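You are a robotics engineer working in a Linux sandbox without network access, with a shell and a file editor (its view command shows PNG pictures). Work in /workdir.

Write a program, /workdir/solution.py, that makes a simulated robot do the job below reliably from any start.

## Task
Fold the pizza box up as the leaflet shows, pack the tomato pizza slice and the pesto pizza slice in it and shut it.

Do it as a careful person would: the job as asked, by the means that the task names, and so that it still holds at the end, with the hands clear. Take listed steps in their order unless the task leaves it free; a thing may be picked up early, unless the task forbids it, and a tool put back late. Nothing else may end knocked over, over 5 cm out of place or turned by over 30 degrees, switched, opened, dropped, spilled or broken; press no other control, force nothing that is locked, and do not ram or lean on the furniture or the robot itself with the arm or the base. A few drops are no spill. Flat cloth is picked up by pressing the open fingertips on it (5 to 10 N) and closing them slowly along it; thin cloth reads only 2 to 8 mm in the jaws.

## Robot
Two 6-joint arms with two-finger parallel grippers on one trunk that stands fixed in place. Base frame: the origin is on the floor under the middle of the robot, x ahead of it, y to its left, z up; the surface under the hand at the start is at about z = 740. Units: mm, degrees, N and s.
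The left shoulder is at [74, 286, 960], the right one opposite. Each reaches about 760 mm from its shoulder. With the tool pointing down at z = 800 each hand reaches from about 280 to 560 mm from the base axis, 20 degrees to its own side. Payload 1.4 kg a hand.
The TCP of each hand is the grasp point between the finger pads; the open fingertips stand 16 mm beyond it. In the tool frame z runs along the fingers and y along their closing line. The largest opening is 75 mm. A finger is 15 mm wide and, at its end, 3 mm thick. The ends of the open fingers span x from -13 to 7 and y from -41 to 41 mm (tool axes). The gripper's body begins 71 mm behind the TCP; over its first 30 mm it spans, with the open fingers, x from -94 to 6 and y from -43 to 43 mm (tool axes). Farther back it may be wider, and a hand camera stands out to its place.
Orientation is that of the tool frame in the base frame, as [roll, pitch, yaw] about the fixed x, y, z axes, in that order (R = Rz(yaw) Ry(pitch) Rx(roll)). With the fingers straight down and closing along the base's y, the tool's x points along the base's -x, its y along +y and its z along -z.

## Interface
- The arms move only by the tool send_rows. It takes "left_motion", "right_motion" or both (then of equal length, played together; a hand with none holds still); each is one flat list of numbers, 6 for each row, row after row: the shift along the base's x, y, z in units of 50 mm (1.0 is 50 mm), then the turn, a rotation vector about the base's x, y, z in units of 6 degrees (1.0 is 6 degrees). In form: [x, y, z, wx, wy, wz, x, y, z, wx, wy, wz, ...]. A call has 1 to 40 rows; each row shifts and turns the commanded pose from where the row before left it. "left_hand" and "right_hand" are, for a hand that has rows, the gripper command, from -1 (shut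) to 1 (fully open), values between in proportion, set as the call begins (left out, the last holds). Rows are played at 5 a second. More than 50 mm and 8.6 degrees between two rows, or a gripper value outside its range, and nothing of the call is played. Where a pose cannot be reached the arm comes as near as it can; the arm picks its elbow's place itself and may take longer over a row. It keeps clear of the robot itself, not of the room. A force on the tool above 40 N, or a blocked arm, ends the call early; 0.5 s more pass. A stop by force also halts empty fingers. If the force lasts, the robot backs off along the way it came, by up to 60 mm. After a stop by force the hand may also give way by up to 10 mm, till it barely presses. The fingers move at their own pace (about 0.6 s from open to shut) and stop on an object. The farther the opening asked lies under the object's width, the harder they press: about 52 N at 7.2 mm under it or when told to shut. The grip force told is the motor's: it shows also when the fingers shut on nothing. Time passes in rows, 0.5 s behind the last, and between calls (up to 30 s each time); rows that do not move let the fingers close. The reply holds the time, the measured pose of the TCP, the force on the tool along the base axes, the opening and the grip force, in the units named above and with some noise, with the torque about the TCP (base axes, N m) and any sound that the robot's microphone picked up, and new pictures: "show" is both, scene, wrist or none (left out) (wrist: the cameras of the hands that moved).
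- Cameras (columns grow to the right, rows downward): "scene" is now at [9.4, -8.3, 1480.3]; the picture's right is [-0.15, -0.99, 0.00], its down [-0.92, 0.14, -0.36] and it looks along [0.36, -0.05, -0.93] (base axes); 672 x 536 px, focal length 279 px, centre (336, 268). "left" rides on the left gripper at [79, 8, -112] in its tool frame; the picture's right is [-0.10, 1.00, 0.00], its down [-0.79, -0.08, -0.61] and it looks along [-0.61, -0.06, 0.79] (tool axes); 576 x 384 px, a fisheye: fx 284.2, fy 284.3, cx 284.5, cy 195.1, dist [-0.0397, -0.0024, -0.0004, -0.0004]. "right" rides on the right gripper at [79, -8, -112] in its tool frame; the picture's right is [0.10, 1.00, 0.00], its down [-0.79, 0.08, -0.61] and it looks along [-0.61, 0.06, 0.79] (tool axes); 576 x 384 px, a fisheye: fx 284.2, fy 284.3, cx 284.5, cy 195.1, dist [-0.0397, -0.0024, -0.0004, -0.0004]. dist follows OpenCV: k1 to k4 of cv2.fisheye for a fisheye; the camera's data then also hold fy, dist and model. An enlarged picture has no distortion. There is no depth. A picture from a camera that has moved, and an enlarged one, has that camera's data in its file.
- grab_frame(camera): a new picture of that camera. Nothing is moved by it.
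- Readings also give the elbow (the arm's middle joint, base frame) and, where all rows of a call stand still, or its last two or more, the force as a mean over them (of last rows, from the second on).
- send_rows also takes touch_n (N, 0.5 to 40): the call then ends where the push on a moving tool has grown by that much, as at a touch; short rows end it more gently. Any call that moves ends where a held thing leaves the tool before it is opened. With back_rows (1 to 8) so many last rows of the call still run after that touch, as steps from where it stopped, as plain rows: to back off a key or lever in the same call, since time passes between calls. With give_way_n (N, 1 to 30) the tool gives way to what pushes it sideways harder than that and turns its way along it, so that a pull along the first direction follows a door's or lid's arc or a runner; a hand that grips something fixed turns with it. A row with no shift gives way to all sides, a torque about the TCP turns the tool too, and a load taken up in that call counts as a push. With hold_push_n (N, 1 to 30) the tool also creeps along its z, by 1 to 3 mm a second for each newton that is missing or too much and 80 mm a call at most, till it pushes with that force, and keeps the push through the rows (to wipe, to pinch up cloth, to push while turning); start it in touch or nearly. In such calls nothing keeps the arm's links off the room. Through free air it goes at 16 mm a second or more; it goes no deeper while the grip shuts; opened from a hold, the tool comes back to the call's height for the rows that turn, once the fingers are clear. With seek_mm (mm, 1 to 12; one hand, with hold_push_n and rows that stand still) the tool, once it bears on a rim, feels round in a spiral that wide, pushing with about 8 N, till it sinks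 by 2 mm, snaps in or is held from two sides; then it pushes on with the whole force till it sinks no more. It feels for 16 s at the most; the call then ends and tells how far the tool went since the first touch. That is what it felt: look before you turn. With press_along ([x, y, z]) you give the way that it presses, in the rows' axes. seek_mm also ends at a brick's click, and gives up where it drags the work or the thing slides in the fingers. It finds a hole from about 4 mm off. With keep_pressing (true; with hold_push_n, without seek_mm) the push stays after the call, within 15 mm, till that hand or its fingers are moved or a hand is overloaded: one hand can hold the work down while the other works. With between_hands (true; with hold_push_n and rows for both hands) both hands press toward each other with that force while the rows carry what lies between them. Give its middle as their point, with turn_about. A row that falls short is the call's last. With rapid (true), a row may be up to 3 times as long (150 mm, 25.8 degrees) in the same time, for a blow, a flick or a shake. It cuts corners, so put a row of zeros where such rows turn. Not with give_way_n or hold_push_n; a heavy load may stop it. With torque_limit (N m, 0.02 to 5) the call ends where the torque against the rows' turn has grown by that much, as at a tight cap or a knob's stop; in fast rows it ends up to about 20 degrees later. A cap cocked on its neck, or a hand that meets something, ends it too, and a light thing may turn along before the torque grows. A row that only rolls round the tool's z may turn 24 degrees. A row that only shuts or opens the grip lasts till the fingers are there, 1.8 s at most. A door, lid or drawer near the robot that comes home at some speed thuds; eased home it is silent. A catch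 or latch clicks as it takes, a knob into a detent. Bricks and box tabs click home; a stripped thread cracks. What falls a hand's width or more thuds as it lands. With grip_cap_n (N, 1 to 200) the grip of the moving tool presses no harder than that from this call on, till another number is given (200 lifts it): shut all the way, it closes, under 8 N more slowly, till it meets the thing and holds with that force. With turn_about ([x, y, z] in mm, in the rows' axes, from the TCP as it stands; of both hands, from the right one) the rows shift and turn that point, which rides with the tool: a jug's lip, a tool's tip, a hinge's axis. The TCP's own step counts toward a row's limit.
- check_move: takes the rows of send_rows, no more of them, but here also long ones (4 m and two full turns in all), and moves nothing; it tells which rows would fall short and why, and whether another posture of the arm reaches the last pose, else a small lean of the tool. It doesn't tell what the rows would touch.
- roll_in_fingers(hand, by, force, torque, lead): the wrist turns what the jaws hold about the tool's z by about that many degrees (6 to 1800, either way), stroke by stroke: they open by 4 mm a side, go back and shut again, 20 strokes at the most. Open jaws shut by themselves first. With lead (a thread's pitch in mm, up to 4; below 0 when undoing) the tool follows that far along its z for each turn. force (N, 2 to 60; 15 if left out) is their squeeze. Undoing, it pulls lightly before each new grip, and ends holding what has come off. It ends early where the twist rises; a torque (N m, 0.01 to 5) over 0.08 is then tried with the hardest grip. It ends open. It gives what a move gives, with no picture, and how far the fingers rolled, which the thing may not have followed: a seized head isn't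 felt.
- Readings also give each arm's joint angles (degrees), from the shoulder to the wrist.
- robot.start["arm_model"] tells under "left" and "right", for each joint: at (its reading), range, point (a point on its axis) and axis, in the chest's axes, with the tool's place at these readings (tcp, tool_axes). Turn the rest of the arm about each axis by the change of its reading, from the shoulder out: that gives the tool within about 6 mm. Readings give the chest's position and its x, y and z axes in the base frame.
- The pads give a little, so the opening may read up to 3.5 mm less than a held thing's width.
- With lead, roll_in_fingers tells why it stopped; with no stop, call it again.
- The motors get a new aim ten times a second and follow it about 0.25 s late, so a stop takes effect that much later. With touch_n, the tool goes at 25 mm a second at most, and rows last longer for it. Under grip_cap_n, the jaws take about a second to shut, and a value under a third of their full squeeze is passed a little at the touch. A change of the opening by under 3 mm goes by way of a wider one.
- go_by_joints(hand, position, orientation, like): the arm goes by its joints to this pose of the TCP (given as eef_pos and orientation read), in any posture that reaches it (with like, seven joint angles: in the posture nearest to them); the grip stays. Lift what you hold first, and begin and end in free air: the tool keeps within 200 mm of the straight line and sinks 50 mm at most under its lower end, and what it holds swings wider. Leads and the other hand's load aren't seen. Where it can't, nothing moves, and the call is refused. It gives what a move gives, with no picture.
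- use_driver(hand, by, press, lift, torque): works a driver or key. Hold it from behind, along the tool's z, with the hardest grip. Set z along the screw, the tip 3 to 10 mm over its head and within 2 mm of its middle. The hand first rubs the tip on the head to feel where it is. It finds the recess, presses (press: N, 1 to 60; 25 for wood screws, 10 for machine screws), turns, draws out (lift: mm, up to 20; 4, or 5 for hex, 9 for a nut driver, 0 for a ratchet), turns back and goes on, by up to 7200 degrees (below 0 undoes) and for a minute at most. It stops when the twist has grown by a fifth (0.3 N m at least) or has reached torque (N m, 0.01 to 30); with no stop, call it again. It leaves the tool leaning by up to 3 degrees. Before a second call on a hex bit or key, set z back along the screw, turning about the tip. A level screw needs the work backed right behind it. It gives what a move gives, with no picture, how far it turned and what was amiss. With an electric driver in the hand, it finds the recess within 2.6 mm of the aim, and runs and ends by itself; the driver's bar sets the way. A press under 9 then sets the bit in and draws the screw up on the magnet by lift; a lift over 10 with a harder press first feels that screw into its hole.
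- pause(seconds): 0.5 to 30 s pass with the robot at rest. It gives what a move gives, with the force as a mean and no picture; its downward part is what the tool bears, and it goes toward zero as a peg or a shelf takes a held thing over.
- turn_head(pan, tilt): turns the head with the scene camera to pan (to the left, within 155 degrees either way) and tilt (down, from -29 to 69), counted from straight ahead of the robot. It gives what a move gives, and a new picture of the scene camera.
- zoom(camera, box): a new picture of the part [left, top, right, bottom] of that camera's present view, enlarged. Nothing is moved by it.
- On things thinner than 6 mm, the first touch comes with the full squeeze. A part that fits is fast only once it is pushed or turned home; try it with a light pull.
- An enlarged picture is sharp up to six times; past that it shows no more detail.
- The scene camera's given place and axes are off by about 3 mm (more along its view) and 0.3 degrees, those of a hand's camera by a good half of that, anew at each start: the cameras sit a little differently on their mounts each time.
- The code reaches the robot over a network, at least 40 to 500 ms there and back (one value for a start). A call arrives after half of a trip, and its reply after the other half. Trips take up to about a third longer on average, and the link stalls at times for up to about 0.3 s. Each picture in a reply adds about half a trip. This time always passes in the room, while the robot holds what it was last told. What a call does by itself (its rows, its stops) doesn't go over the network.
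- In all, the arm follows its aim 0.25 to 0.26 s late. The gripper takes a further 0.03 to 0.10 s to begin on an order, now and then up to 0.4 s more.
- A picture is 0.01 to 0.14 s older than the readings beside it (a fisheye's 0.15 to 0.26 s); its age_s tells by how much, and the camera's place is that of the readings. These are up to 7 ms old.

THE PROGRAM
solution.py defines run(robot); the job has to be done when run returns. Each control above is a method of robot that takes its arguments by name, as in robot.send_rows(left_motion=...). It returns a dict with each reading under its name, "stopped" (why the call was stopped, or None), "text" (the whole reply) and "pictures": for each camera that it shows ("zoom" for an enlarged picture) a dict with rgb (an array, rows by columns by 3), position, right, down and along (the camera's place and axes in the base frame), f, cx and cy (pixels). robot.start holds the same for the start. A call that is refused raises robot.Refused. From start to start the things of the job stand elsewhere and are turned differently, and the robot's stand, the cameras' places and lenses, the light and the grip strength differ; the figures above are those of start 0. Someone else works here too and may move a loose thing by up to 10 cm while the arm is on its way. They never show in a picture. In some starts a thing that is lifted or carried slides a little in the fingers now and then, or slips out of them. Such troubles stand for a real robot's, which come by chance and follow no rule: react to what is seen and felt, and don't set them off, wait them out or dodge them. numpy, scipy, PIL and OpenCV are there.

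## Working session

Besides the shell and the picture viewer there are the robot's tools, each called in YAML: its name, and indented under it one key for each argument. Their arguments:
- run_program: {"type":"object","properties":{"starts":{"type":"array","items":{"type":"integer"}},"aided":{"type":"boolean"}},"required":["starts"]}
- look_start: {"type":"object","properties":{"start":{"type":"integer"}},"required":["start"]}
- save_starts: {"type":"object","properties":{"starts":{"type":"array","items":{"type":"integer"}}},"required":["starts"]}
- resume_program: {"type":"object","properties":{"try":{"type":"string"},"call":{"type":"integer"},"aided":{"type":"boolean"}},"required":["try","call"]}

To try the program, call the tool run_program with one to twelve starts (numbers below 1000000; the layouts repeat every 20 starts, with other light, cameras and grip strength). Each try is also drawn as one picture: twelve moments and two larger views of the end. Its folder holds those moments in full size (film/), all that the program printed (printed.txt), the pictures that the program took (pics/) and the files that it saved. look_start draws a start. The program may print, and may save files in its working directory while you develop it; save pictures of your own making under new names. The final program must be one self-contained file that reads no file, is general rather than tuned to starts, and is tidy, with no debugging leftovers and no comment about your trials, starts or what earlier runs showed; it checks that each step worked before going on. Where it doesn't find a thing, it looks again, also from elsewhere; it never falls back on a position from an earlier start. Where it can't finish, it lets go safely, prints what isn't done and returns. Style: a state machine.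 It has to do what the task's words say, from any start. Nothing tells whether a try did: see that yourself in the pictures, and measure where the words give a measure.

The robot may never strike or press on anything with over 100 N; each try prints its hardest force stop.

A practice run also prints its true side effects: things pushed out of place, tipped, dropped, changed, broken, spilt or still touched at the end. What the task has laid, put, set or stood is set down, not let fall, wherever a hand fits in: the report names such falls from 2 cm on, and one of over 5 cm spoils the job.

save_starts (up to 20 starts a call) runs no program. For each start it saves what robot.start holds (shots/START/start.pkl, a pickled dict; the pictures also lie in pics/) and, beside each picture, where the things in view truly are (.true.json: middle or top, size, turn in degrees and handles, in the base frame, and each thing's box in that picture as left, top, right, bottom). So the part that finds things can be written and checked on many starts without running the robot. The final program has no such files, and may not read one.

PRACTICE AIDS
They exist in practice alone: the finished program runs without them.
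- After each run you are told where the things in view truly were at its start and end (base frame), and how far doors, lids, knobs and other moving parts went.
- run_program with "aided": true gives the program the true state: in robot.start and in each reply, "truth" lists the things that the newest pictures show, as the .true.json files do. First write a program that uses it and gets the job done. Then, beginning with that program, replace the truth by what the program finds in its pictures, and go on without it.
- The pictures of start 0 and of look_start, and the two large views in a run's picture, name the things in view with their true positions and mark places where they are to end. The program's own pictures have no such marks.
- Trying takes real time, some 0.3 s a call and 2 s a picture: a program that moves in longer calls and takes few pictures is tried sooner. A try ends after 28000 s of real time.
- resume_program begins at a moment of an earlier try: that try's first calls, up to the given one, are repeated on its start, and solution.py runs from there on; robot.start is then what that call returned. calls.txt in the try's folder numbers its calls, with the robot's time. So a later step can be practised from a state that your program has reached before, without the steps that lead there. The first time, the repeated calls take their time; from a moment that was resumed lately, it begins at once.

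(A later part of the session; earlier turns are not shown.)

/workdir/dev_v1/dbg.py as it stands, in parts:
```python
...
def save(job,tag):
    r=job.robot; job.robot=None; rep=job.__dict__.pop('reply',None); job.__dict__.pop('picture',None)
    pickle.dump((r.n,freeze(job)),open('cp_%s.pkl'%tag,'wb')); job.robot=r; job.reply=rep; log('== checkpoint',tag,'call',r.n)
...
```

```bash
cd /workdir; cp solution.py runs/final_111.py; cp -r src src_v13; ls runs/111_start1047 runs/111_start1047/film runs/111_start1047/pics | head -150; cat runs/111_start1047/printed.txt; cat src/i_lid.py
```

```text
runs/111_start1047:
calls.txt
film
film.png
pics
printed.txt
solution.py

runs/111_start1047/film:
00_0s.png
01_41s.png
02_91s.png
03_131s.png
04_210s.png
05_353s.png
06_514s.png
07_810s.png
08_951s.png
09_1114s.png
10_1355s.png
11_1521s.png

runs/111_start1047/pics:
000_left.json
000_left.png
000_right.json
000_right.png
000_scene.json
000_scene.png
004_scene.json
004_scene.png
005_right.json
005_right.png
009_left.json
009_left.png
012_right.json
012_right.png
014_right.json
014_right.png
026_right.json
026_right.png
027_right.json
027_right.png
029_right.json
029_right.png
041_right.json
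041_right.png
042_right.json
042_right.png
044_right.json
044_right.png
056_right.json
056_right.png
057_right.json
057_right.png
059_right.json
059_right.png
076_right.json
076_right.png
079_left.json
079_left.png
088_left.json
088_left.png
091_left.json
091_left.png
093_left.json
093_left.png
108_left.json
108_left.png
109_left.json
109_left.png
111_left.json
111_left.png
116_left.json
116_left.png
118_left.json
118_left.png
119_left.json
119_left.png
129_left.json
129_left.png
130_left.json
130_left.png
131_left.json
131_left.png
141_left.json
141_left.png
142_left.json
142_left.png
144_left.json
144_left.png
159_left.json
159_left.png
160_left.json
160_left.png
161_left.json
161_left.png
162_left.json
162_left.png
177_left.json
177_left.png
178_left.json
178_left.png
179_left.json
179_left.png
186_left.json
186_left.png
187_left.json
187_left.png
195_left.json
195_left.png
196_left.json
196_left.png
202_left.json
202_left.png
203_left.json
203_left.png
211_left.json
211_left.png
212_left.json
212_left.png
220_left.json
220_left.png
222_left.json
222_left.png
230_left.json
230_left.png
231_left.json
231_left.png
236_left.json
236_left.png
237_left.json
237_left.png
241_right.json
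241_right.png
249_right.json
249_right.png
251_left.json
251_left.png
252_left.json
252_left.png
261_left.json
261_left.png
264_right.json
264_right.png
265_right.json
265_right.png
274_right.json
274_right.png
276_left.json
# --------------------------------------------------------------------------- the lid

LID = 163.2
LID_GUESSES = [dict(back=back, lid=lid, flap=flap) for back, lid, flap in ((88, 91, 88), (78, 85, 60), (53, 54, 48))]


def on_lid(back, lid, along, depth):
    """A point along the lid from its crease, and some depth toward its inside."""
    return vec(0, 86.6 + 37.1 * cos(back) + along * cos(back + lid) - depth * sin(back + lid),
               HALF + 37.1 * sin(back) + along * sin(back + lid) + depth * cos(back + lid))


def behind_edge(back, gap=0):
    """Open jaws with the front finger behind the far edge of the lid, still flat with the back wall."""
    axes, forward = down(0, 12), vec(0, -cos(12), sin(12))
    return Pose(axes, on_lid(back, 0, LID, -HALF) + axes @ Z * 25 - forward * (7 + gap + OPEN / 2))


def on_top(back, lid, along, press=2):
    """Open jaws with the front fingertip on the outside of the lid."""
    slope, axes, forward = 180 - back - lid, down(0, 22), vec(0, -cos(22), sin(22))
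    tip = on_lid(back, lid, along, -HALF - 3 * max(0, sin(slope - 22)))
    return Pose(axes, tip - forward * OPEN / 2, vec(0, -sin(slope), -cos(slope)) * press, axes.T @ forward * OPEN / 2)


def over_back(y, z, lean, press=None):
    """Open jaws with the rear fingertip behind the back wall and the front one on the lid."""
    axes, forward = down(0, lean), vec(0, -cos(lean), sin(lean))
    return Pose(axes, vec(0, y, z) + forward * OPEN / 2, None if press is None else -Z * press,
                axes.T @ forward * OPEN / 2)


def before_front(y, z, press=None):
    return Pose(down(0, -30), vec(0, y, z), None if press is None else -Z * press)


class Closer(Folder):
    """Raises the back wall and shuts the lid."""

    def raise_back(self):
        """One hand holds the floor down; the other swings the lid up by its wing."""
        def holding(yaw, z, press=None):
            return Pose(down(yaw, -30), vec(25, 4, 3 + z), None if press is None else -Z * press)

        def pinching(back, depth=14):
            lid = min(5, 0.6 * back) if back > 45 else 0.1 * back
            return Pose(down(-90, 20 - 0.24 * (back + lid)), on_lid(back, lid, 122, depth) - 75.5 * X)

        start = max(0, self.belief.angle('back'))
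        (_, yaw), _ = self.arrange({('right', yaw): [holding(yaw, 0, 17), holding(yaw, 55)] for yaw in (0, 180)},
                                   {('left',): [pinching(back) for back in (0, 45, 88)]}, leeway=25)
        self.park('left')
        self.approach('right', holding(yaw, 55), 0)
        self.press_down('right', self.belief.box, holding(yaw, 0), 17)
        self.approach('left', pinching(start, 55), 30)
        box, start = self.belief.box, max(0, self.belief.angle('back'))
        self.do('left', box, pinching(start, 40), pinching(start), step=10)
        self.do('left', box, pinching(start), width=0, still=2)
        self.do('left', box, *map(pinching, np.linspace(start, 88, 17)), cap=12, step=12, angle=4)
        self.pause(15)
        self.do('left', box, *map(pinching, (80, 70, 60, 53)), step=12, angle=4)
        here = self.here('left')
        self.do('left', HOME, here, width=30, cap=200)
        self.do('left', HOME, drawn_back(here, 70))
        self.belief.expect('back', 37, 16)
        self.belief.unsettle(['lid', 'wing-'], 5)
        self.belief.loosen(PLACE, [5, 5, 2, 0])
        self.lift_off('right', 70)
        self.look('left', self.move(show='wrist', left=[]))
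        if self.belief.angle('back') < 25:
            raise Trouble('the back wall does not stay up')

    def lower_lid(self):
        """The left hand swings the lid down against the right one, which stands before the box."""
        back, lid = self.belief.angle('back'), self.belief.angle('lid')
        fresh = lid < 25
        start = behind_edge(back, 22) if fresh else placed(flat(0, 30, 0), on_top(back, lid, 80))._replace(push=None)
        self.arrange({('right',): [before_front(-91, HALF, 12), before_front(-112, 52), before_front(-64, 44)]},
                     {('left',): [over_back(88, 22, 20, 18), over_back(97, 21, 28), on_top(90, 2, 130),
                                  raised(start, 75), start]}, leeway=25)
        self.park('left')
        self.approach('right', before_front(-112, 55), 0, self.belief.box.t[2] + 70)
        self.do('right', self.belief.box, before_front(-102, 7), before_front(-91, 0.5), step=10)
        self.do('right', self.belief.box, before_front(-91, HALF, 12), step=6)
        self.approach('left', raised(start, 75), OPEN, self.floor() + 20)
        box = self.belief.box
        self.do('left', box, start, step=15)
        if fresh:
            self.do('left', box, *map(behind_edge, np.linspace(back, 75, 5)), step=12, angle=3)
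            way = [(90, 2, 130), (90, 10, 90)] + [(90, angle, 64) for angle in (20, 30, 40, 50, 60, 70, 76)]
        else:
            way = np.linspace((back, lid, 80), (90, 76, 64), 7)
        self.do('left', box, *(on_top(*point) for point in way), step=10, angle=3)

    def tuck_flap(self):
        """The right hand pushes the flap in behind the front wall as the left presses the lid home."""
        box = self.belief.box
        self.reach(box, left=[over_back(97, 21, 28)])
        self.reach(box, left=[over_back(89, 21, 28)])
        self.do('right', box, before_front(-100, 6), before_front(-112, 30), before_front(-112, 51), step=8)
        self.reach(box, right=[before_front(-104, 51)])
        self.reach(box, left=[over_back(88, 21, 28)], right=[before_front(-85, 49), before_front(-64, 45)])
        for lean, press in ((23, 6), (20, 12), (20, 18)):
            self.reach(box, 1, left=[over_back(88, 22, lean, press)], right=[before_front(-64, 44)])
        self.do('right', box, *(before_front(y, z, 0) for y, z in ((-75, 45), (-88, 48), (-100, 56))), step=1.5)
        self.reach(box, 1, left=[over_back(88, 22, 18, 10)], right=[before_front(-112, 70)])
        self.reach(box, 1, left=[over_back(88, 22, 13, 8)])
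        self.pause(20)
        self.lift_off('right', 40)
        self.arms['left'].trim = np.zeros(6)
        clear = placed(flat(0, 8, 0, 4), self.here('left', box))
        self.do('left', box, clear, step=3)
        self.do('left', box, raised(clear, 20), step=5)
        self.do('left', box, placed(flat(0, 40, 0, 50), clear), placed(flat(0, 100, 0, 110), clear))
        self.belief.loosen(PLACE, [8, 8, 2, 0])

    def check_lid(self):
        """Looks whether the lid stays down with its front edge at the front wall."""
        reply = self.move(still=15, show='wrist', left=[])
        self.belief.finished.discard('flap')
        self.belief.decide('left', Picture(reply['pictures']['left']), LID_GUESSES)
        self.look('left', reply)
        _, y, z = on_lid(self.belief.angle('back'), self.belief.angle('lid'), LID, 0)
        if y > -62 or z > 56:
            raise Trouble('the lid has not stayed shut')
```

View /workdir/runs/111_start1047/film.png

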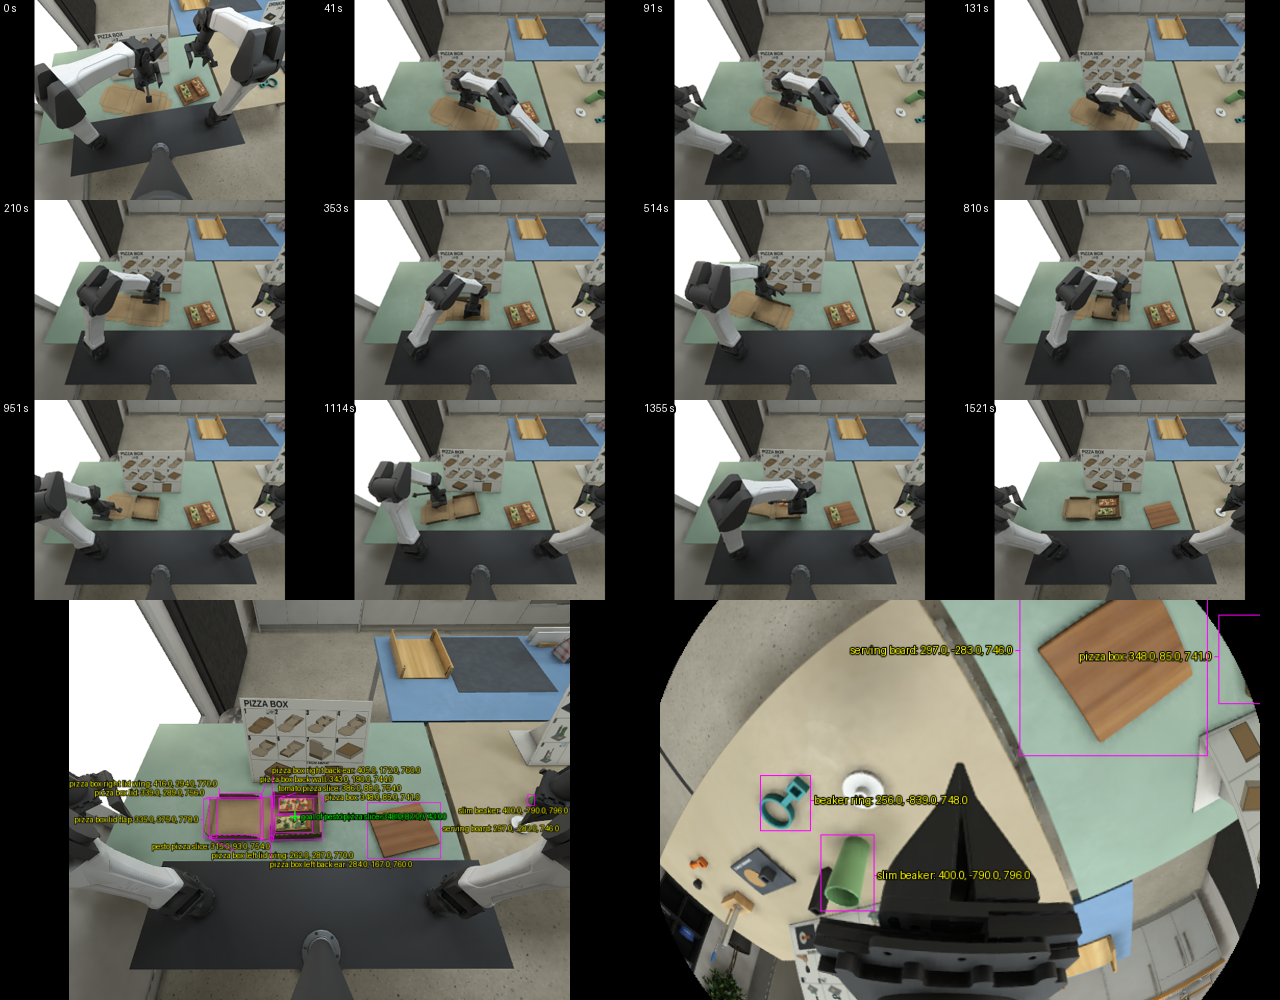

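```bash
cd /workdir; tail -75 runs/111_start1047/calls.txt | cut -c1-220; ls runs/111_start1047/pics | tail -24; ls src; cat src/*state* src/k* src/j* 2>/dev/null | head -220
```

```text
443 1296.4 s send_rows
444 1299.2 s send_rows
445 1300.7 s send_rows
446 1304.7 s send_rows
447 1306.4 s send_rows
448 1313.2 s send_rows
449 1314.5 s send_rows
450 1315.5 s send_rows
451 1317.2 s send_rows
452 1318.9 s send_rows
453 1320.3 s send_rows
454 1322.2 s send_rows
455 1329.1 s send_rows
456 1334.3 s send_rows
457 1343.7 s send_rows
458 1346.2 s send_rows
459 1348.3 s send_rows
460 1349.8 s send_rows
461 1351.3 s send_rows
462 1352.8 s send_rows
463 1355.1 s send_rows
464 1361.7 s send_rows
465 1365.5 s send_rows
466 1367.7 s send_rows
467 1368.9 s send_rows
468 1369.9 s send_rows
469 1372.5 s send_rows
470 1374.1 s send_rows
471 1378.0 s send_rows
472 1379.8 s send_rows
473 1385.1 s send_rows
474 1386.4 s send_rows
475 1387.5 s send_rows
476 1389.2 s send_rows
477 1391.0 s send_rows
478 1392.3 s send_rows
479 1394.2 s send_rows
480 1396.9 s send_rows
481 1405.0 s send_rows
482 1411.5 s send_rows
483 1418.2 s send_rows
484 1423.7 s send_rows
485 1426.2 s send_rows
486 1428.8 s send_rows
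487 1432.0 s send_rows
488 1434.1 s send_rows
489 1437.0 s send_rows
490 1442.8 s send_rows
491 1444.1 s send_rows
492 1445.1 s send_rows
493 1446.3 s send_rows
494 1447.4 s send_rows
495 1448.3 s send_rows
496 1452.0 s send_rows
497 1453.3 s send_rows
498 1455.6 s send_rows
499 1456.6 s send_rows
500 1457.5 s send_rows
501 1459.0 s send_rows
502 1460.6 s send_rows
503 1462.3 s send_rows
504 1468.5 s send_rows
505 1470.2 s send_rows
506 1471.3 s send_rows
507 1492.1 s pause
508 1493.6 s send_rows
509 1495.5 s send_rows
510 1497.5 s send_rows
511 1499.8 s send_rows
512 1503.8 s send_rows
513 1506.9 s send_rows
514 1509.8 s send_rows
515 1512.1 s send_rows
516 1515.7 s send_rows
517 1520.8 s send_rows
513_left.json
513_left.png
518_left.json
518_left.png
521_right.json
521_right.png
522_right.json
522_right.png
529_right.json
529_right.png
536_right.json
536_right.png
538_left.json
538_left.png
540_right.json
540_right.png
544_left.json
544_left.png
569_left.json
569_left.png
570_left.json
570_left.png
572_left.json
572_left.png
a_geometry.py
b_blank.py
c_arm.py
d_sight.py
e_room.py
e_slices.py
f_motion.py
g_places.py
h_folds.py
i_lid.py
j_pack.py
k_job.py
# --------------------------------------------------------------------------- the job

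SIDES = ('side-', 'side+')
EARS = ('back ear-', 'back ear+', 'front ear-', 'front ear+')
State = namedtuple('State', 'words creases retries', defaults=(6,))
STATES = {
    'side_walls': State('the side walls are not up', SIDES),
    'ears': State('the ears are not folded in', EARS),
    'front_wall': State('the front wall is not rolled in with its tabs home', ('front', 'top', 'inner'), 14),
    'lid_edges': State('the wings and the flap of the lid are not folded', ('wing-', 'wing+', 'flap')),
    'back_wall': State('the back wall is not up', ('back', 'lid')),
    'packing': State('the slices are not both packed', ()),
    'shut': State('the lid is not shut', ('back', 'lid')),
}


class Job(Packer):
    """The state machine. Each state does one step, checks it and returns the next state."""

    def run(self):
        self.pending, state, setbacks = 'side_walls', 'survey', Counter()
        while state != 'done':
            self.pending = state if state in STATES else self.pending
            try:
                state = getattr(self, state)()
            except (Trouble, self.robot.Refused) as trouble:
                print('%s: %s' % (state, trouble))
                setbacks[self.pending] += 1
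                if state == 'give_up':
                    break
                state = 'recover' if setbacks[self.pending] <= STATES[self.pending].retries else 'give_up'

    def withdraw(self, hand):
        arm = self.arms[hand]
        if self.here(hand).t[2] < self.floor() + 15:
            arm.trim = np.zeros(6)
            self.do(hand, HOME, self.feasible(hand, self.here(hand)), step=6)
            self.do(hand, HOME, width=arm.width + 14, cap=200, still=2)
            for height in (12, 48):
                if arm.squeeze > 2:
                    self.do(hand, HOME, width=max(66, arm.width + 14), still=2)
                self.lift_off(hand, height)

    def let_go(self):
        """Frees both hands, the one that presses harder last unless it is in the other's way."""
        if self.held:
            self.set_down()
        first, last = sorted(HANDS, key=lambda hand: -self.arms[hand].pushing()[2])
        try:
            self.withdraw(first)
        except Trouble:
            self.withdraw(last)
            last = first
        self.withdraw(last)

    def recover(self):
        """Lets go and doubts what was done last."""
        self.let_go()
        if self.pending == 'ears' and self.belief.finished.isdisjoint(EARS):
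            self.pending = 'side_walls'
        if self.pending in ('side_walls', 'lid_edges'):
            self.belief.finished -= set(STATES[self.pending].creases)
        self.belief.unsettle(STATES[self.pending].creases, 20)
        self.belief.loosen(PLACE, [15, 15, 5, 0])
        return 'survey'

    def give_up(self):
        names = list(STATES)
        print('Not done: %s.' % '; '.join(STATES[name].words for name in names[names.index(self.pending):]))
        self.let_go()
        return 'done'

    def survey(self):
        scene = None
        for name, picture in self.views():
            scene = picture if name == 'scene' else scene
            if self.room and self.belief.update(name, picture) or self.belief.find(name, picture, HANDY):
                self.belief.room = Room(self.belief, scene)
                return 'calibrate'
        raise Trouble('the box is not found')

    def calibrate(self):
        for hand in HANDS[::-1]:
            self.park(*set(HANDS) - {hand})
            self.belief.update(hand, self.overlook(hand, self.belief.box(50 * Y)))
        return self.pending

    def side_walls(self):
        for name in sorted(SIDES, key=lambda side: -self.choose(self.belief.box, self.stroke_role(side))[0]):
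            self.fold(name, wanted=95, least=86, goal=160, hold=20)
        return 'ears'

    def ears(self):
        for name in EARS:
            if name not in self.belief.finished:
                self.fold_ear(name)
        return 'front_wall'

    def front_wall(self):
        if self.belief.angle('front') < 10:
            self.fold('top', wanted=20, least=14)
        if self.front_in():
            self.press_front(*self.arrange(pressing_role(HANDS[::-1], (0, -10, 10))))
        elif self.tucks < 4 * (self.sweeps - 1) and self.belief.angle('top') + self.belief.angle('inner') > 80:
            self.tuck_front()
        else:
            self.roll_front(ROLL_IN if self.belief.angle('front') < 35 else CATCH)
        return 'lid_edges'

    def lid_edges(self):
        for name in ('wing-', 'wing+'):
            self.fold(name, wanted=96, least=89, goal=162, hold=8)
        self.fold('flap', wanted=57, least=49, goal=105)
        return 'back_wall'

    def back_wall(self):
        self.raise_back()
        return 'packing'

    def packing(self):
        self.find_slices()
        first, second = sorted(SLICES, key=lambda kind: kind not in self.boxed)
        for kind in (first, second, first):
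            self.pack(kind)
        return 'shut'

    def shut(self):
        self.lower_lid()
        self.tuck_flap()
        self.check_lid()
        self.park(*HANDS)
        return 'done'


def run(robot):
    Job(robot).run()
# --------------------------------------------------------------------------- packing

SLICE_CORNERS = np.array([(x, y, 0) for x in (-62.5, 62.5) for y in (-26, 26)])
BOARD_HEIGHT, CARRY_HEIGHT, SLICE_GRIP = 12, 50, 12


class Hold(namedtuple('Hold', 'hand flip pitch heading')):
    """Jaws across the middle of a slice, and the way the slice is to lie in the box."""

    def at(self, height):
        """The hand's pose in the slice's frame."""
        return Pose(turn(Y, self.pitch) @ down(self.flip), vec(-3, 0, height + 6 * abs(sin(self.pitch))))


HOLDS = [Hold(hand, flip, pitch, heading) for pitch in (0, -12, 12, -24, 24, -36, 36) for hand in HANDS[::-1]
         for flip in (0, 180) for heading in (-90, 90) if pitch * heading < 1500]


class Packer(Closer):
    """Finds the slices and lays them side by side in the box."""

    def __init__(self, robot):
        super().__init__(robot)
        self.slices, self.boxed, self.handled, self.carry_height = {}, set(), set(), CARRY_HEIGHT
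        self.missed = Counter()

    def note_slice(self, kind, place):
        """Keeps a slice's place: in the box frame if it is in the box, with which it then moves."""
        inside = self.belief.box.inverse() * place
        self.boxed = self.boxed | {kind} if np.abs(inside.t[:2]).max() < 70 else self.boxed - {kind}
        self.slices[kind] = inside if kind in self.boxed else place

    def place(self, kind):
        return self.belief.box * self.slices[kind] if kind in self.boxed else self.slices[kind]

    def sight(self, kind, name, picture, guess, radius, **options):
        return find_slice(kind, picture, self.belief.camera(name, picture, self.belief.x)[0], guess, radius, **options)

    def find_slices(self):
        self.slices = {}
        middle = flat(430, -50, 0, self.belief.box.t[2] + BOARD_HEIGHT)
        for name, picture in self.views(zoom=True):
            for kind in set(SLICES) - set(self.slices):
                found = self.sight(kind, name, picture, middle, 420)
                if found:
                    self.note_slice(kind, found)
            if len(self.slices) == len(SLICES):
                return
        raise Trouble('a slice is not found')

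    def empty(self):
        return not self.boxed

    def packed(self, kind):
        """Whether a slice lies in its own half of the box, clear of the lid's wings and flap."""
        x, y, _ = (self.belief.box.inverse() * self.place(kind))(SLICE_CORNERS).T
        x = x * np.sign(x.mean())
        return x.min() > 2 and x.max() < 72 and y.min() > -70 and y.max() < 77

    def follow_slice(self, kind, hold, reply, radius, **options):
        """Takes a slice's place from a hand's picture. Returns how far off it was expected."""
        guess = self.place(kind)
        level = self.belief.box.t[2] + (2 * HALF if kind in self.boxed else BOARD_HEIGHT)
        guess = Frame(guess.R, vec(*guess.t[:2], level))
        found = self.sight(kind, hold.hand, Picture(reply['pictures'][hold.hand]), guess, radius, **options)
        if found is None:
            self.missed[kind, hold[:3]] += 1
            raise Trouble('the %s slice is not where it was' % kind)
        self.note_slice(kind, found)
        return apart(guess, found)

    def slot(self, kind, hold):
        """A slice's place in the box frame: the half away from the other slice."""
        other, = set(SLICES) - {kind}
        side = -1 if self.belief.box.inverse()(self.place(other).t)[0] > 0 else 1
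        return flat(36 * side, 2, hold.heading, 2 * HALF)

    def carry_way(self, start, end):
        """Poses of a hand on a low way from over one place to over another."""
        height = self.belief.box.t[2] + self.carry_height
        return [Pose(R, vec(*t[:2], max(height, t[2]))) for R, t in (between(start, end, i / 4) for i in range(5))]

    def choose_hold(self, kind):
        """The hand and posture that reach both the slice and its slot, but not one that keeps missing it."""
```

```bash
cd /workdir; python3 -c "
from PIL import Image, ImageDraw
import glob
fs=[sorted(glob.glob(d+'/film/11_*.png'))[0] for d in sorted(glob.glob('runs/111_start*'))]
W=Image.new('RGB',(4*440,3*300))
for i,f in enumerate(fs):
    im=Image.open(f).convert('RGB'); w,h=im.size
    im=im.crop((int(w*.17),int(h*.27),int(w*.83),int(h*.72))).resize((440,300),Image.LANCZOS)
    ImageDraw.Draw(im).text((4,4),f.split('/')[1],fill='red')
    W.paste(im,(i%4*440,i//4*300))
W.save('/tmp/m111.png')
fs=sorted(glob.glob('runs/111_start1047/pics/*.png'))[-12:]
W=Image.new('RGB',(4*480,3*320))
for i,f in enumerate(fs):
    im=Image.open(f).convert('RGB').resize((480,320))
    ImageDraw.Draw(im).text((4,4),f.split('/')[-1],fill='red')
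    W.paste(im,(i%4*480,i//4*320))
W.save('/tmp/m1047.png')
"
```

```text
(no output)
```

View /tmp/m111.png

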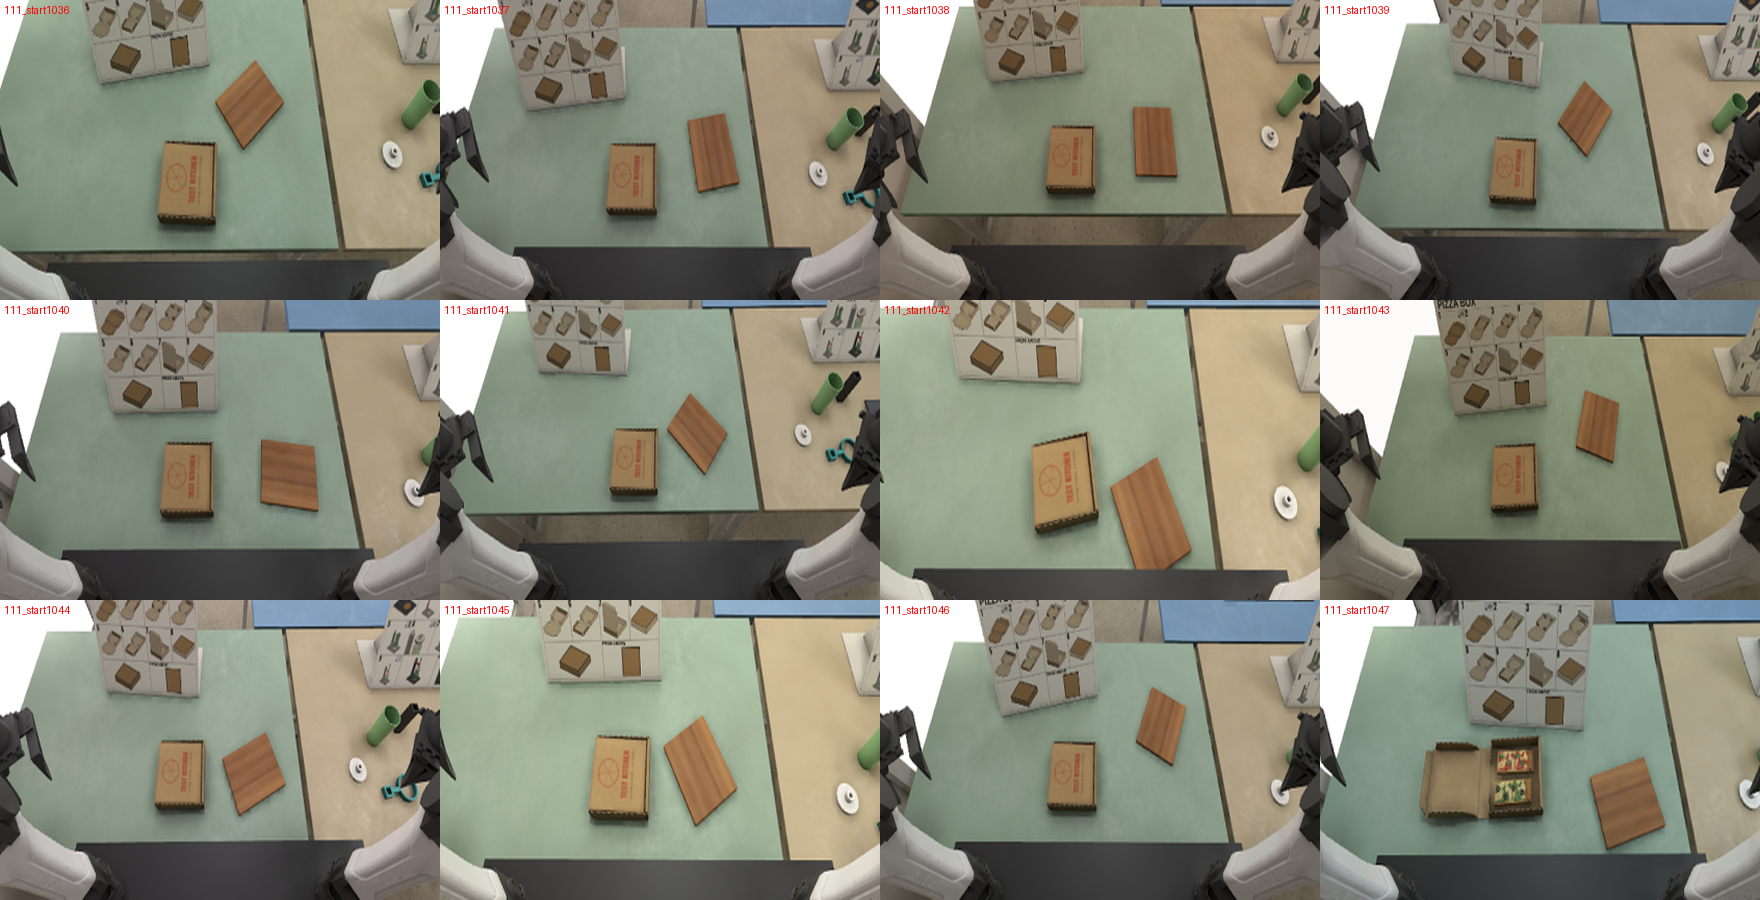

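View /tmp/m1047.png

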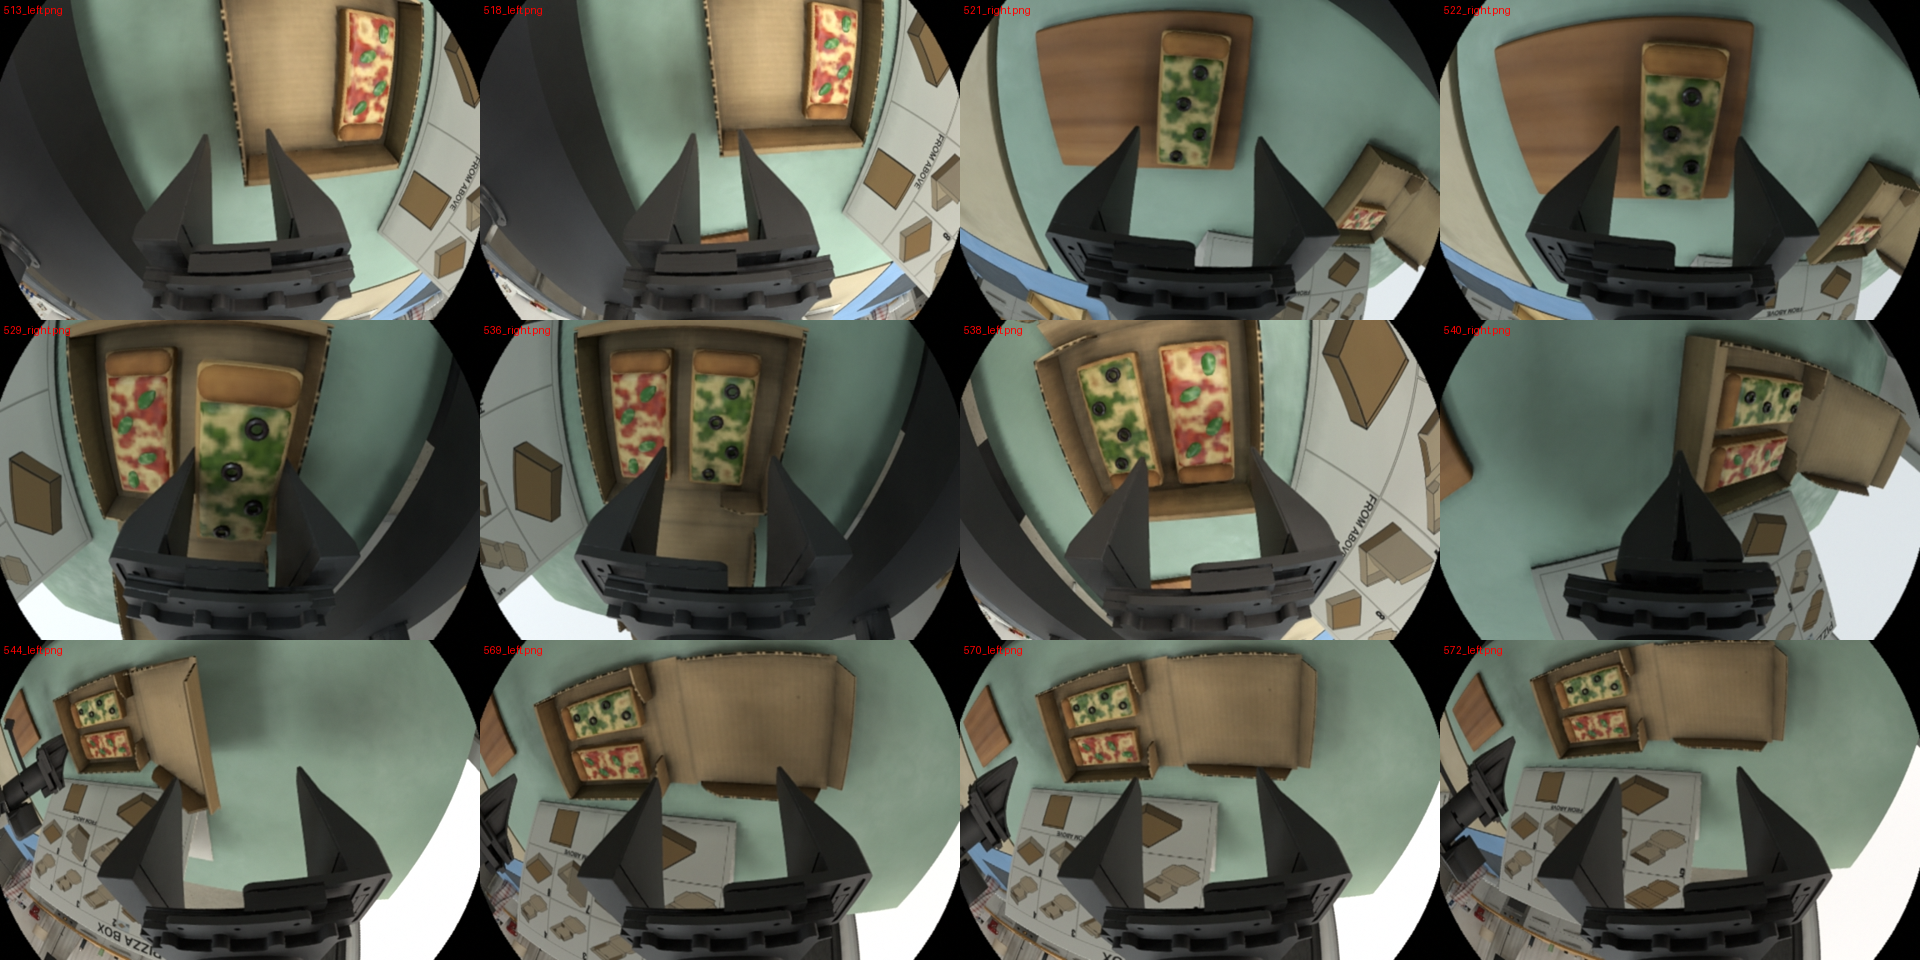

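```bash
cd /workdir; cat src/d_sight.py | sed -n '/^class Belief/,$p'; sed -n '/^def find_slice/,$p' src/e_slices.py; cat t/sl3.py | head -30
```

```text
class Belief:
    """Kalman estimate of the box's place, its crease angles and each camera's errors."""

    def __init__(self, arms, pictures):
        self.arms, self.room, self.finished = arms, None, set()
        self.x = np.r_[0, 0, 0, 740, np.zeros(38)]
        self.P = np.diag(np.r_[300, 300, 90, 1, [0.3] * 14, [0] * 18, [3] * 3, [0.3] * 3] ** 2)
        for hand, arm in arms.items():
            self.x[OFFSETS[hand]], self.P[OFFSETS[hand], OFFSETS[hand]] = arm.chain.usual_errors()
        self.palettes = {name: Palette(pictures[name]) for name in OFFSETS}

    @property
    def box(self):
        return flat(*self.x[PLACE])

    def angle(self, name):
        return self.x[4 + CREASES.index(name)]

    def doubt(self, name):
        k = 4 + CREASES.index(name)
        return math.sqrt(self.P[k, k])

    def expect(self, name, angle, doubt):
        """Forget what was known of a crease and start from a guess."""
        k = 4 + CREASES.index(name)
        self.P[k], self.P[:, k] = 0, 0
        self.x[k], self.P[k, k] = angle, doubt ** 2

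    def finish(self, name, angle=None):
        """Takes a crease to be folded for good."""
        self.expect(name, self.angle(name) if angle is None else angle, 1.5)
        self.finished.add(name)

    def loosen(self, part, doubts):
        self.P[part, part] += np.eye(part.stop - part.start) * np.square(doubts)

    def unsettle(self, names, doubt):
        self.loosen(ANGLES, [doubt * (name in names and name not in self.finished) for name in CREASES])

    def panel(self, name):
        return panel_frames(self.x[ANGLES])[NAMES.index(name)]

    def edges(self):
        """Points along the panels' edges, in the box frame."""
        R, t = (np.array(part)[PATTERN.owner] for part in zip(*panel_frames(self.x[ANGLES])))
        return np.einsum('nij,nj->ni', R, PATTERN.points) + t

    def chain(self, hand):
        return self.arms[hand].chain.corrected(self.x[OFFSETS[hand]])

    def tool(self, hand):
        return self.chain(hand).forward(self.arms[hand].links())[0]

    def camera(self, name, picture, x):
        """The camera's true frame, and its twist (turn, shift at the origin) per unit of error."""
        errors = x[OFFSETS[name]]
        if name == 'scene':
            frame = Frame(turn_matrix(errors[3:]) @ picture.frame.R, picture.frame.t + errors[:3])
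            turns = np.r_[np.zeros((3, 3)), np.radians(np.eye(3))]
            return frame, turns, np.r_[np.eye(3), np.cross(frame.t, turns[3:])]
        arm = self.arms[name]
        tool, axes, points = arm.chain.corrected(errors).forward(arm.links())
        mount = arm.reading.inverse() * picture.frame
        turns = np.r_[np.radians(axes), np.zeros((3, 3))]
        return tool * Frame(mount.R, mount.t + arm.lens_shift), turns, np.r_[np.cross(points, turns[:6]), np.eye(3)]

    def over_table(self, eye, rays):
        """Which rays end on the bare table."""
        ground = eye + rays * (self.x[3] - eye[2]) / np.minimum(rays[:, 2:], -1e-6)
        return self.room.bare(ground) if self.room else np.ones(len(rays), bool)

    def outline(self, name, picture, x):
        """The model's edge points that the camera sees, in the box frame, and what lies behind."""
        frames = panel_frames(x[ANGLES])
        to_camera = self.camera(name, picture, x)[0].inverse() * flat(*x[PLACE])
        eye = to_camera.inverse().t
        R, t = (np.array(part)[PATTERN.owner] for part in zip(*frames))
        local = np.einsum('nji,nj->ni', R, eye - t) - PATTERN.points
        facing = (local * PATTERN.outward).sum(1) > 0
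        own = PATTERN.points + Z * (HALF * np.sign(local[:, 2]) * np.where(facing, -1, 1))[:, None]
        points = np.einsum('nij,nj->ni', R, own) + t
        seen = to_camera(points)
        k = np.flatnonzero(picture.shows(picture.project(seen)) & (seen[:, 2] > 20))
        points, rays = points[k], points[k] - eye
        along, outward = (np.einsum('nij,nj->ni', R[k], v[k]) for v in (PATTERN.along, PATTERN.outward))
        aside = unit(np.cross(rays, along))
        aside *= np.sign((aside * outward).sum(1))[:, None]
        distance = np.linalg.norm(rays, axis=1)
        beside = [rays + d * aside for d in (-0.7, 1, 1 + 5 * distance[:, None] / picture.focal[0])]
        reach, _ = PATTERN.cast(frames, eye, np.concatenate(beside), np.tile(PATTERN.owner[k], 3))
        gap = (reach.reshape(3, -1) - 1) * distance
        keep = (gap[0] > -2) & (gap[1:].min(0) > 8)
        on_table = np.isinf(gap[1:]).all(0)
        keep &= on_table | np.isfinite(gap[1:]).all(0)
        return k[keep], own[k][keep], along[keep], aside[keep], facing[k][keep], on_table[keep]

    def linearise(self, name, picture, x, index, own, normals):
        """Where edge points fall along their image normals, and its slope to the state."""
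        frames, box = panel_frames(x[ANGLES]), flat(*x[PLACE])
        camera, turns, shifts = self.camera(name, picture, x)
        owner = PATTERN.owner[index]
        R, t = (np.array(part)[owner] for part in zip(*frames))
        points = box(np.einsum('nij,nj->ni', R, own) + t)
        to_camera = camera.inverse()

        def across(p):
            return (picture.project(to_camera(p)) * normals).sum(1)

        value = across(points)
        pull = np.stack([across(points + 0.1 * v) - value for v in np.eye(3)], 1) * 10
        moment = np.cross(points, pull)
        slope = np.zeros((len(points), len(x)))
        slope[:, [0, 1, 3]] = pull
        slope[:, 2] = np.radians(np.cross(points - box.t, pull)[:, 2])
        hinges = [(box * f, PANELS[c]) for f, c in zip(frames[1:], CREASES)]
        axes = np.radians([f.R @ p.axis for f, p in hinges])
        pivots = np.array([f(p.hinge) for f, p in hinges])
        slope[:, ANGLES] = (moment @ axes.T + pull @ np.cross(pivots, axes).T) * PATTERN.carries[owner]
        slope[:, OFFSETS[name]] = -(moment @ turns.T + pull @ shifts.T)
        return value, slope, points

    def find_edges(self, name, picture, pixels, normals, reach):
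        """Where card gives way to table along each normal: offset, found, and judgeable."""
        palette = self.palettes[name]
        steps = np.arange(-reach - 3, reach + 3.1, 0.5)
        colours = picture.sample(pixels[:, None] + normals[:, None] * steps[:, None])
        kind = palette.classes(colours)
        tint = colours[..., 0] - colours[..., 1] * math.exp((palette.card + palette.table) / 2)
        drop = tint[:, 4:-8] - tint[:, 8:-4]
        score = drop * ((kind[:, :-12] == 1) & (kind[:, 12:] == -1))
        best = np.clip((score / (1 + (steps[6:-6] / reach) ** 2)).argmax(1), 1, score.shape[1] - 2)
        before, peak, after = (drop[np.arange(len(best)), best + d] for d in (-1, 0, 1))
        fine = np.clip(0.5 * (before - after) / np.minimum(before - 2 * peak + after, -1e-6), -1, 1)
        found = score[np.arange(len(best)), best] > 4
        return steps[6:-6][best] + 0.5 * fine, found, (kind[:, 0] != 0) & (kind[:, -1] != 0)

    def fit(self, name, picture, start=None, reaches=FAR, free=()):
        """Best state for a picture, its covariance, and which edge points agree. Free parts keep near the start."""
        x = (self.x if start is None else start).copy()
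        mean, prior = np.where(np.isin(np.arange(len(x)), free), x, self.x), np.linalg.inv(self.P)
        for reach in reaches:
            index, own, along, aside, facing, on_table = self.outline(name, picture, x)
            index, own, along, aside, facing = (v[on_table] for v in (index, own, along, aside, facing))
            if len(index) < 10:
                return Fit(self.x, self.P, index, np.zeros(len(index), bool), np.zeros(len(index), bool))
            box, to_camera = flat(*x[PLACE]), self.camera(name, picture, x)[0].inverse()
            points = self.linearise(name, picture, x, index, own, np.zeros(2))[2]
            pixels, normals = image_normals(lambda p: picture.project(to_camera(p)), points,
                                            along @ box.R.T, aside @ box.R.T)
            offset, found, judged = self.find_edges(name, picture, pixels, normals, reach)
            goal = (pixels * normals).sum(1) + offset
            for i in range(3):
                value, slope, _ = self.linearise(name, picture, x, index, own, normals)
                miss, spread = goal - value, max(0.7, reach / 4 / (1 + i / 2))
                weight = found * np.where(facing, 0.1, 0.3) / (spread * (1 + (miss / spread) ** 2)) ** 2
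                information = slope.T @ (slope * weight[:, None]) + prior
                x = x + np.linalg.solve(information, slope.T @ (weight * miss) - prior @ (x - mean))
        agree = found & (np.abs(miss) < 1.5)
        eye = to_camera.inverse().t
        return Fit(x, np.linalg.inv(information), index, agree, judged & self.over_table(eye, points - eye) | agree)

    def search(self, name, picture, radius, turns):
        """The state with the box moved to where its silhouette best matches the picture."""
        cell, x = 2.5, self.x.copy()
        camera, box = self.camera(name, picture, x)[0], self.box

        def grid(half):
            steps = np.arange(-round(half / cell), round(half / cell) + 1) * cell
            return np.stack([*np.meshgrid(steps, steps + 70), np.full((len(steps),) * 2, HALF)], -1)

        seen = camera.inverse()(box(grid(300 + radius)))
        kind = self.palettes[name].classes(picture.sample(picture.project(seen))) * (seen[..., 2] > 20)
        kind, points, eye = kind.astype(np.float32), grid(300), box.inverse()(camera.t)
        which = PATTERN.cast(panel_frames(x[ANGLES]), eye, points.reshape(-1, 3) - eye)[1]
        shape = (which >= 0).reshape(points.shape[:2]).astype(np.float32)
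        band = np.ones((11, 11), np.uint8)
        template = 2 * shape - 0.8 * cv2.erode(shape, band) - cv2.dilate(shape, band)
        middle, best = (len(shape) - 1) / 2, (-np.inf,)
        for yaw in turns:
            spin = cv2.getRotationMatrix2D((middle, middle), -float(yaw), 1)
            turned = cv2.warpAffine(template, spin, template.shape)
            score = (3 * cv2.matchTemplate(kind, turned, cv2.TM_CCORR)
                     - cv2.matchTemplate(np.abs(kind), np.abs(turned), cv2.TM_CCORR))
            _, peak, _, where = cv2.minMaxLoc(score)
            best = max(best, (peak, yaw, where))
        moved = box * flat(*(np.array(best[2]) - (len(score) - 1) / 2) * cell, 0) * swing(70 * Y, Z, best[1])
        x[:3] = *moved.t[:2], x[2] + best[1]
        return x

    def mismatch(self, name, picture, x):
        """How many sampled pixels show card where the state has table, or the reverse."""
        pixels = np.stack(np.meshgrid(*(np.arange(2, size - 2, 4.0) for size in picture.size)), -1).reshape(-1, 2)
        kind = self.palettes[name].classes(picture.sample(pixels[None])[0])
        camera, box = self.camera(name, picture, x)[0], flat(*x[PLACE])
        rays = picture.rays(pixels) @ camera.R.T
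        used = (kind != 0) & self.over_table(camera.t, rays)
        which = PATTERN.cast(panel_frames(x[ANGLES]), box.inverse()(camera.t), rays[used] @ box.R)[1]
        return int(((which >= 0) != (kind[used] > 0)).sum())

    def decide(self, name, picture, guesses):
        """Starts from the one of several guesses at some creases that best matches a picture."""
        def misfit(guess):
            x = self.x.copy()
            x[[ANGLES.start + CREASES.index(crease) for crease in guess]] = list(guess.values())
            return self.mismatch(name, picture, x)

        for crease, angle in min(guesses, key=misfit).items():
            self.expect(crease, angle, 8)

    def settle(self, name, picture, fit):
        """Tries other angles for each crease in doubt. In a tie an ear is as expected, any other panel lower."""
        def misfit(x):
            return self.mismatch(name, picture, x) + abs(x[k] - self.x[k] * ('ear' in crease)) / 15

        for k, crease in enumerate(CREASES, ANGLES.start):
            if self.doubt(crease) > 15:
                angles = range(-52, 121, 7) if 'ear' in crease else range(0, 121, 10)
                starts = [np.where(np.arange(len(fit.x)) == k, angle, fit.x) for angle in angles]
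                changes = (-25, 25) if fit.good(0.9) else (-65, -45, -25, 25, 50)
                fits = [self.fit(name, picture, fit.x + fit.P[k] / fit.P[k, k] * change, NEAR) for change in changes]
                fits += [self.fit(name, picture, start, NEAR, [k]) for start in sorted(starts, key=misfit)[:2]]
                fit = min(fit, *fits, key=lambda f: misfit(f.x))
        return fit

    def find(self, name, picture, middle):
        """Looks for the box all round a place, turned any way."""
        x, P = self.x.copy(), self.P.copy()
        self.x[:3] = middle
        self.x = self.search(name, picture, 260, range(-180, 180, 4))
        self.P[:3], self.P[:, :3] = 0, 0
        self.loosen(PLACE, [10, 10, 4, 0])
        fit = self.update(name, picture)
        if fit is None:
            self.x, self.P = x, P
        return fit

    def update(self, name, picture, share=0.65):
        """Takes in a picture. Returns the fit, or None if less than a share of the box's outline is found in it."""
        bent = [crease for crease in CREASES if abs(self.angle(crease)) > 3 and name != 'scene']
        self.unsettle(bent, 1.5)
        known = self.P.copy()
        fit = self.settle(name, picture, self.fit(name, picture))
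        if not fit.good(0.88):
            self.unsettle(bent, 10)
            self.loosen(OFFSETS[name], 0.5)
            self.loosen(PLACE, [3, 3, 1, 0])
            fit = max(fit, self.fit(name, picture), key=lambda f: f.agree.sum() - 8 * (f is not fit))
        if not fit.good(share):
            start = self.search(name, picture, 130, range(-36, 37, 3))
            fit = self.fit(name, picture, start, NEAR)
            if not fit.good(share) or (fit.x - self.x) @ np.linalg.solve(self.P, fit.x - self.x) > 30:
                self.loosen(PLACE, [60, 60, 20, 0])
                fit = self.fit(name, picture, start, NEAR)
            fit = self.settle(name, picture, fit)
        self.P = known
        if not fit.good(share):
            return None
        self.x, self.P = fit.x, fit.P
        return fit
def find_slice(kind, picture, camera, guess, radius, yaws=range(0, 360, 6), least=None):
    """The frame of a slice whose underside lies in the plane of a guessed frame, or None."""
    table = table_chroma(picture)

    def best_match(frame, radius, cell, yaws):
        steps = np.arange(-round((80 + radius) / cell), round((80 + radius) / cell) + 1) * cell
        points = np.stack([*np.meshgrid(steps, steps), np.full((len(steps),) * 2, TOPPING_HEIGHT)], -1)
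        seen = camera.inverse()(frame(points))
        sauce, greens, crust = topping_maps(picture.sample(picture.project(seen)) * (seen[..., 2:] > 20), table)
        near_sauce = cv2.dilate(cv2.blur(sauce, (3, 3)), square(round(20 / cell)))
        topping = sauce + greens * near_sauce if kind == 'tomato' else greens * (1 - near_sauce)
        best = (-np.inf,)
        for yaw in yaws:
            inside, roll = slice_templates(cell, yaw)
            score = cv2.matchTemplate(topping, inside, cv2.TM_CCORR)
            _, peak, _, where = cv2.minMaxLoc(score * (1 + cv2.matchTemplate(crust, roll, cv2.TM_CCORR)))
            best = max(best, (peak, yaw, where))
        return frame * flat(*(np.array(best[2]) - (len(score) - 1) / 2) * cell, best[1]), best[0]

    found, score = best_match(best_match(guess, radius, 3, yaws)[0], 6, 1, range(-5, 6))
    return found if score > (least or LEAST_SCORE[kind]) else None
import sys,json,numpy as np,cv2
from PIL import Image
G={}; exec(compile(open('/workdir/solution.py').read(),'solution.py','exec'),G); globals().update(G)
def load(f):
    d=json.load(open(f+'.json')); d['rgb']=np.array(Image.open(f+'.png').convert('RGB')); return Picture(d)
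if __name__=='__main__':
  out=[]
  for f in sys.argv[1:]:
    p=load(f); t=table_chroma(p); m=topping_maps(p.rgb,t)
    print(f,'table',t)
    out.append(np.hstack([p.data['rgb'][:384,:576],(np.stack(m,-1)*255).astype(np.uint8)[:384,:576]]))
    c=chroma(p.rgb)-t
    print('board',c[100,180],c[150,200],c[100,355],c[120,230],c[150,235],'crust',c[70,290],'green',c[108,250],c[105,320],'cheese',c[135,260])
  Image.fromarray(np.vstack(out)).save('/workdir/m.png')
```

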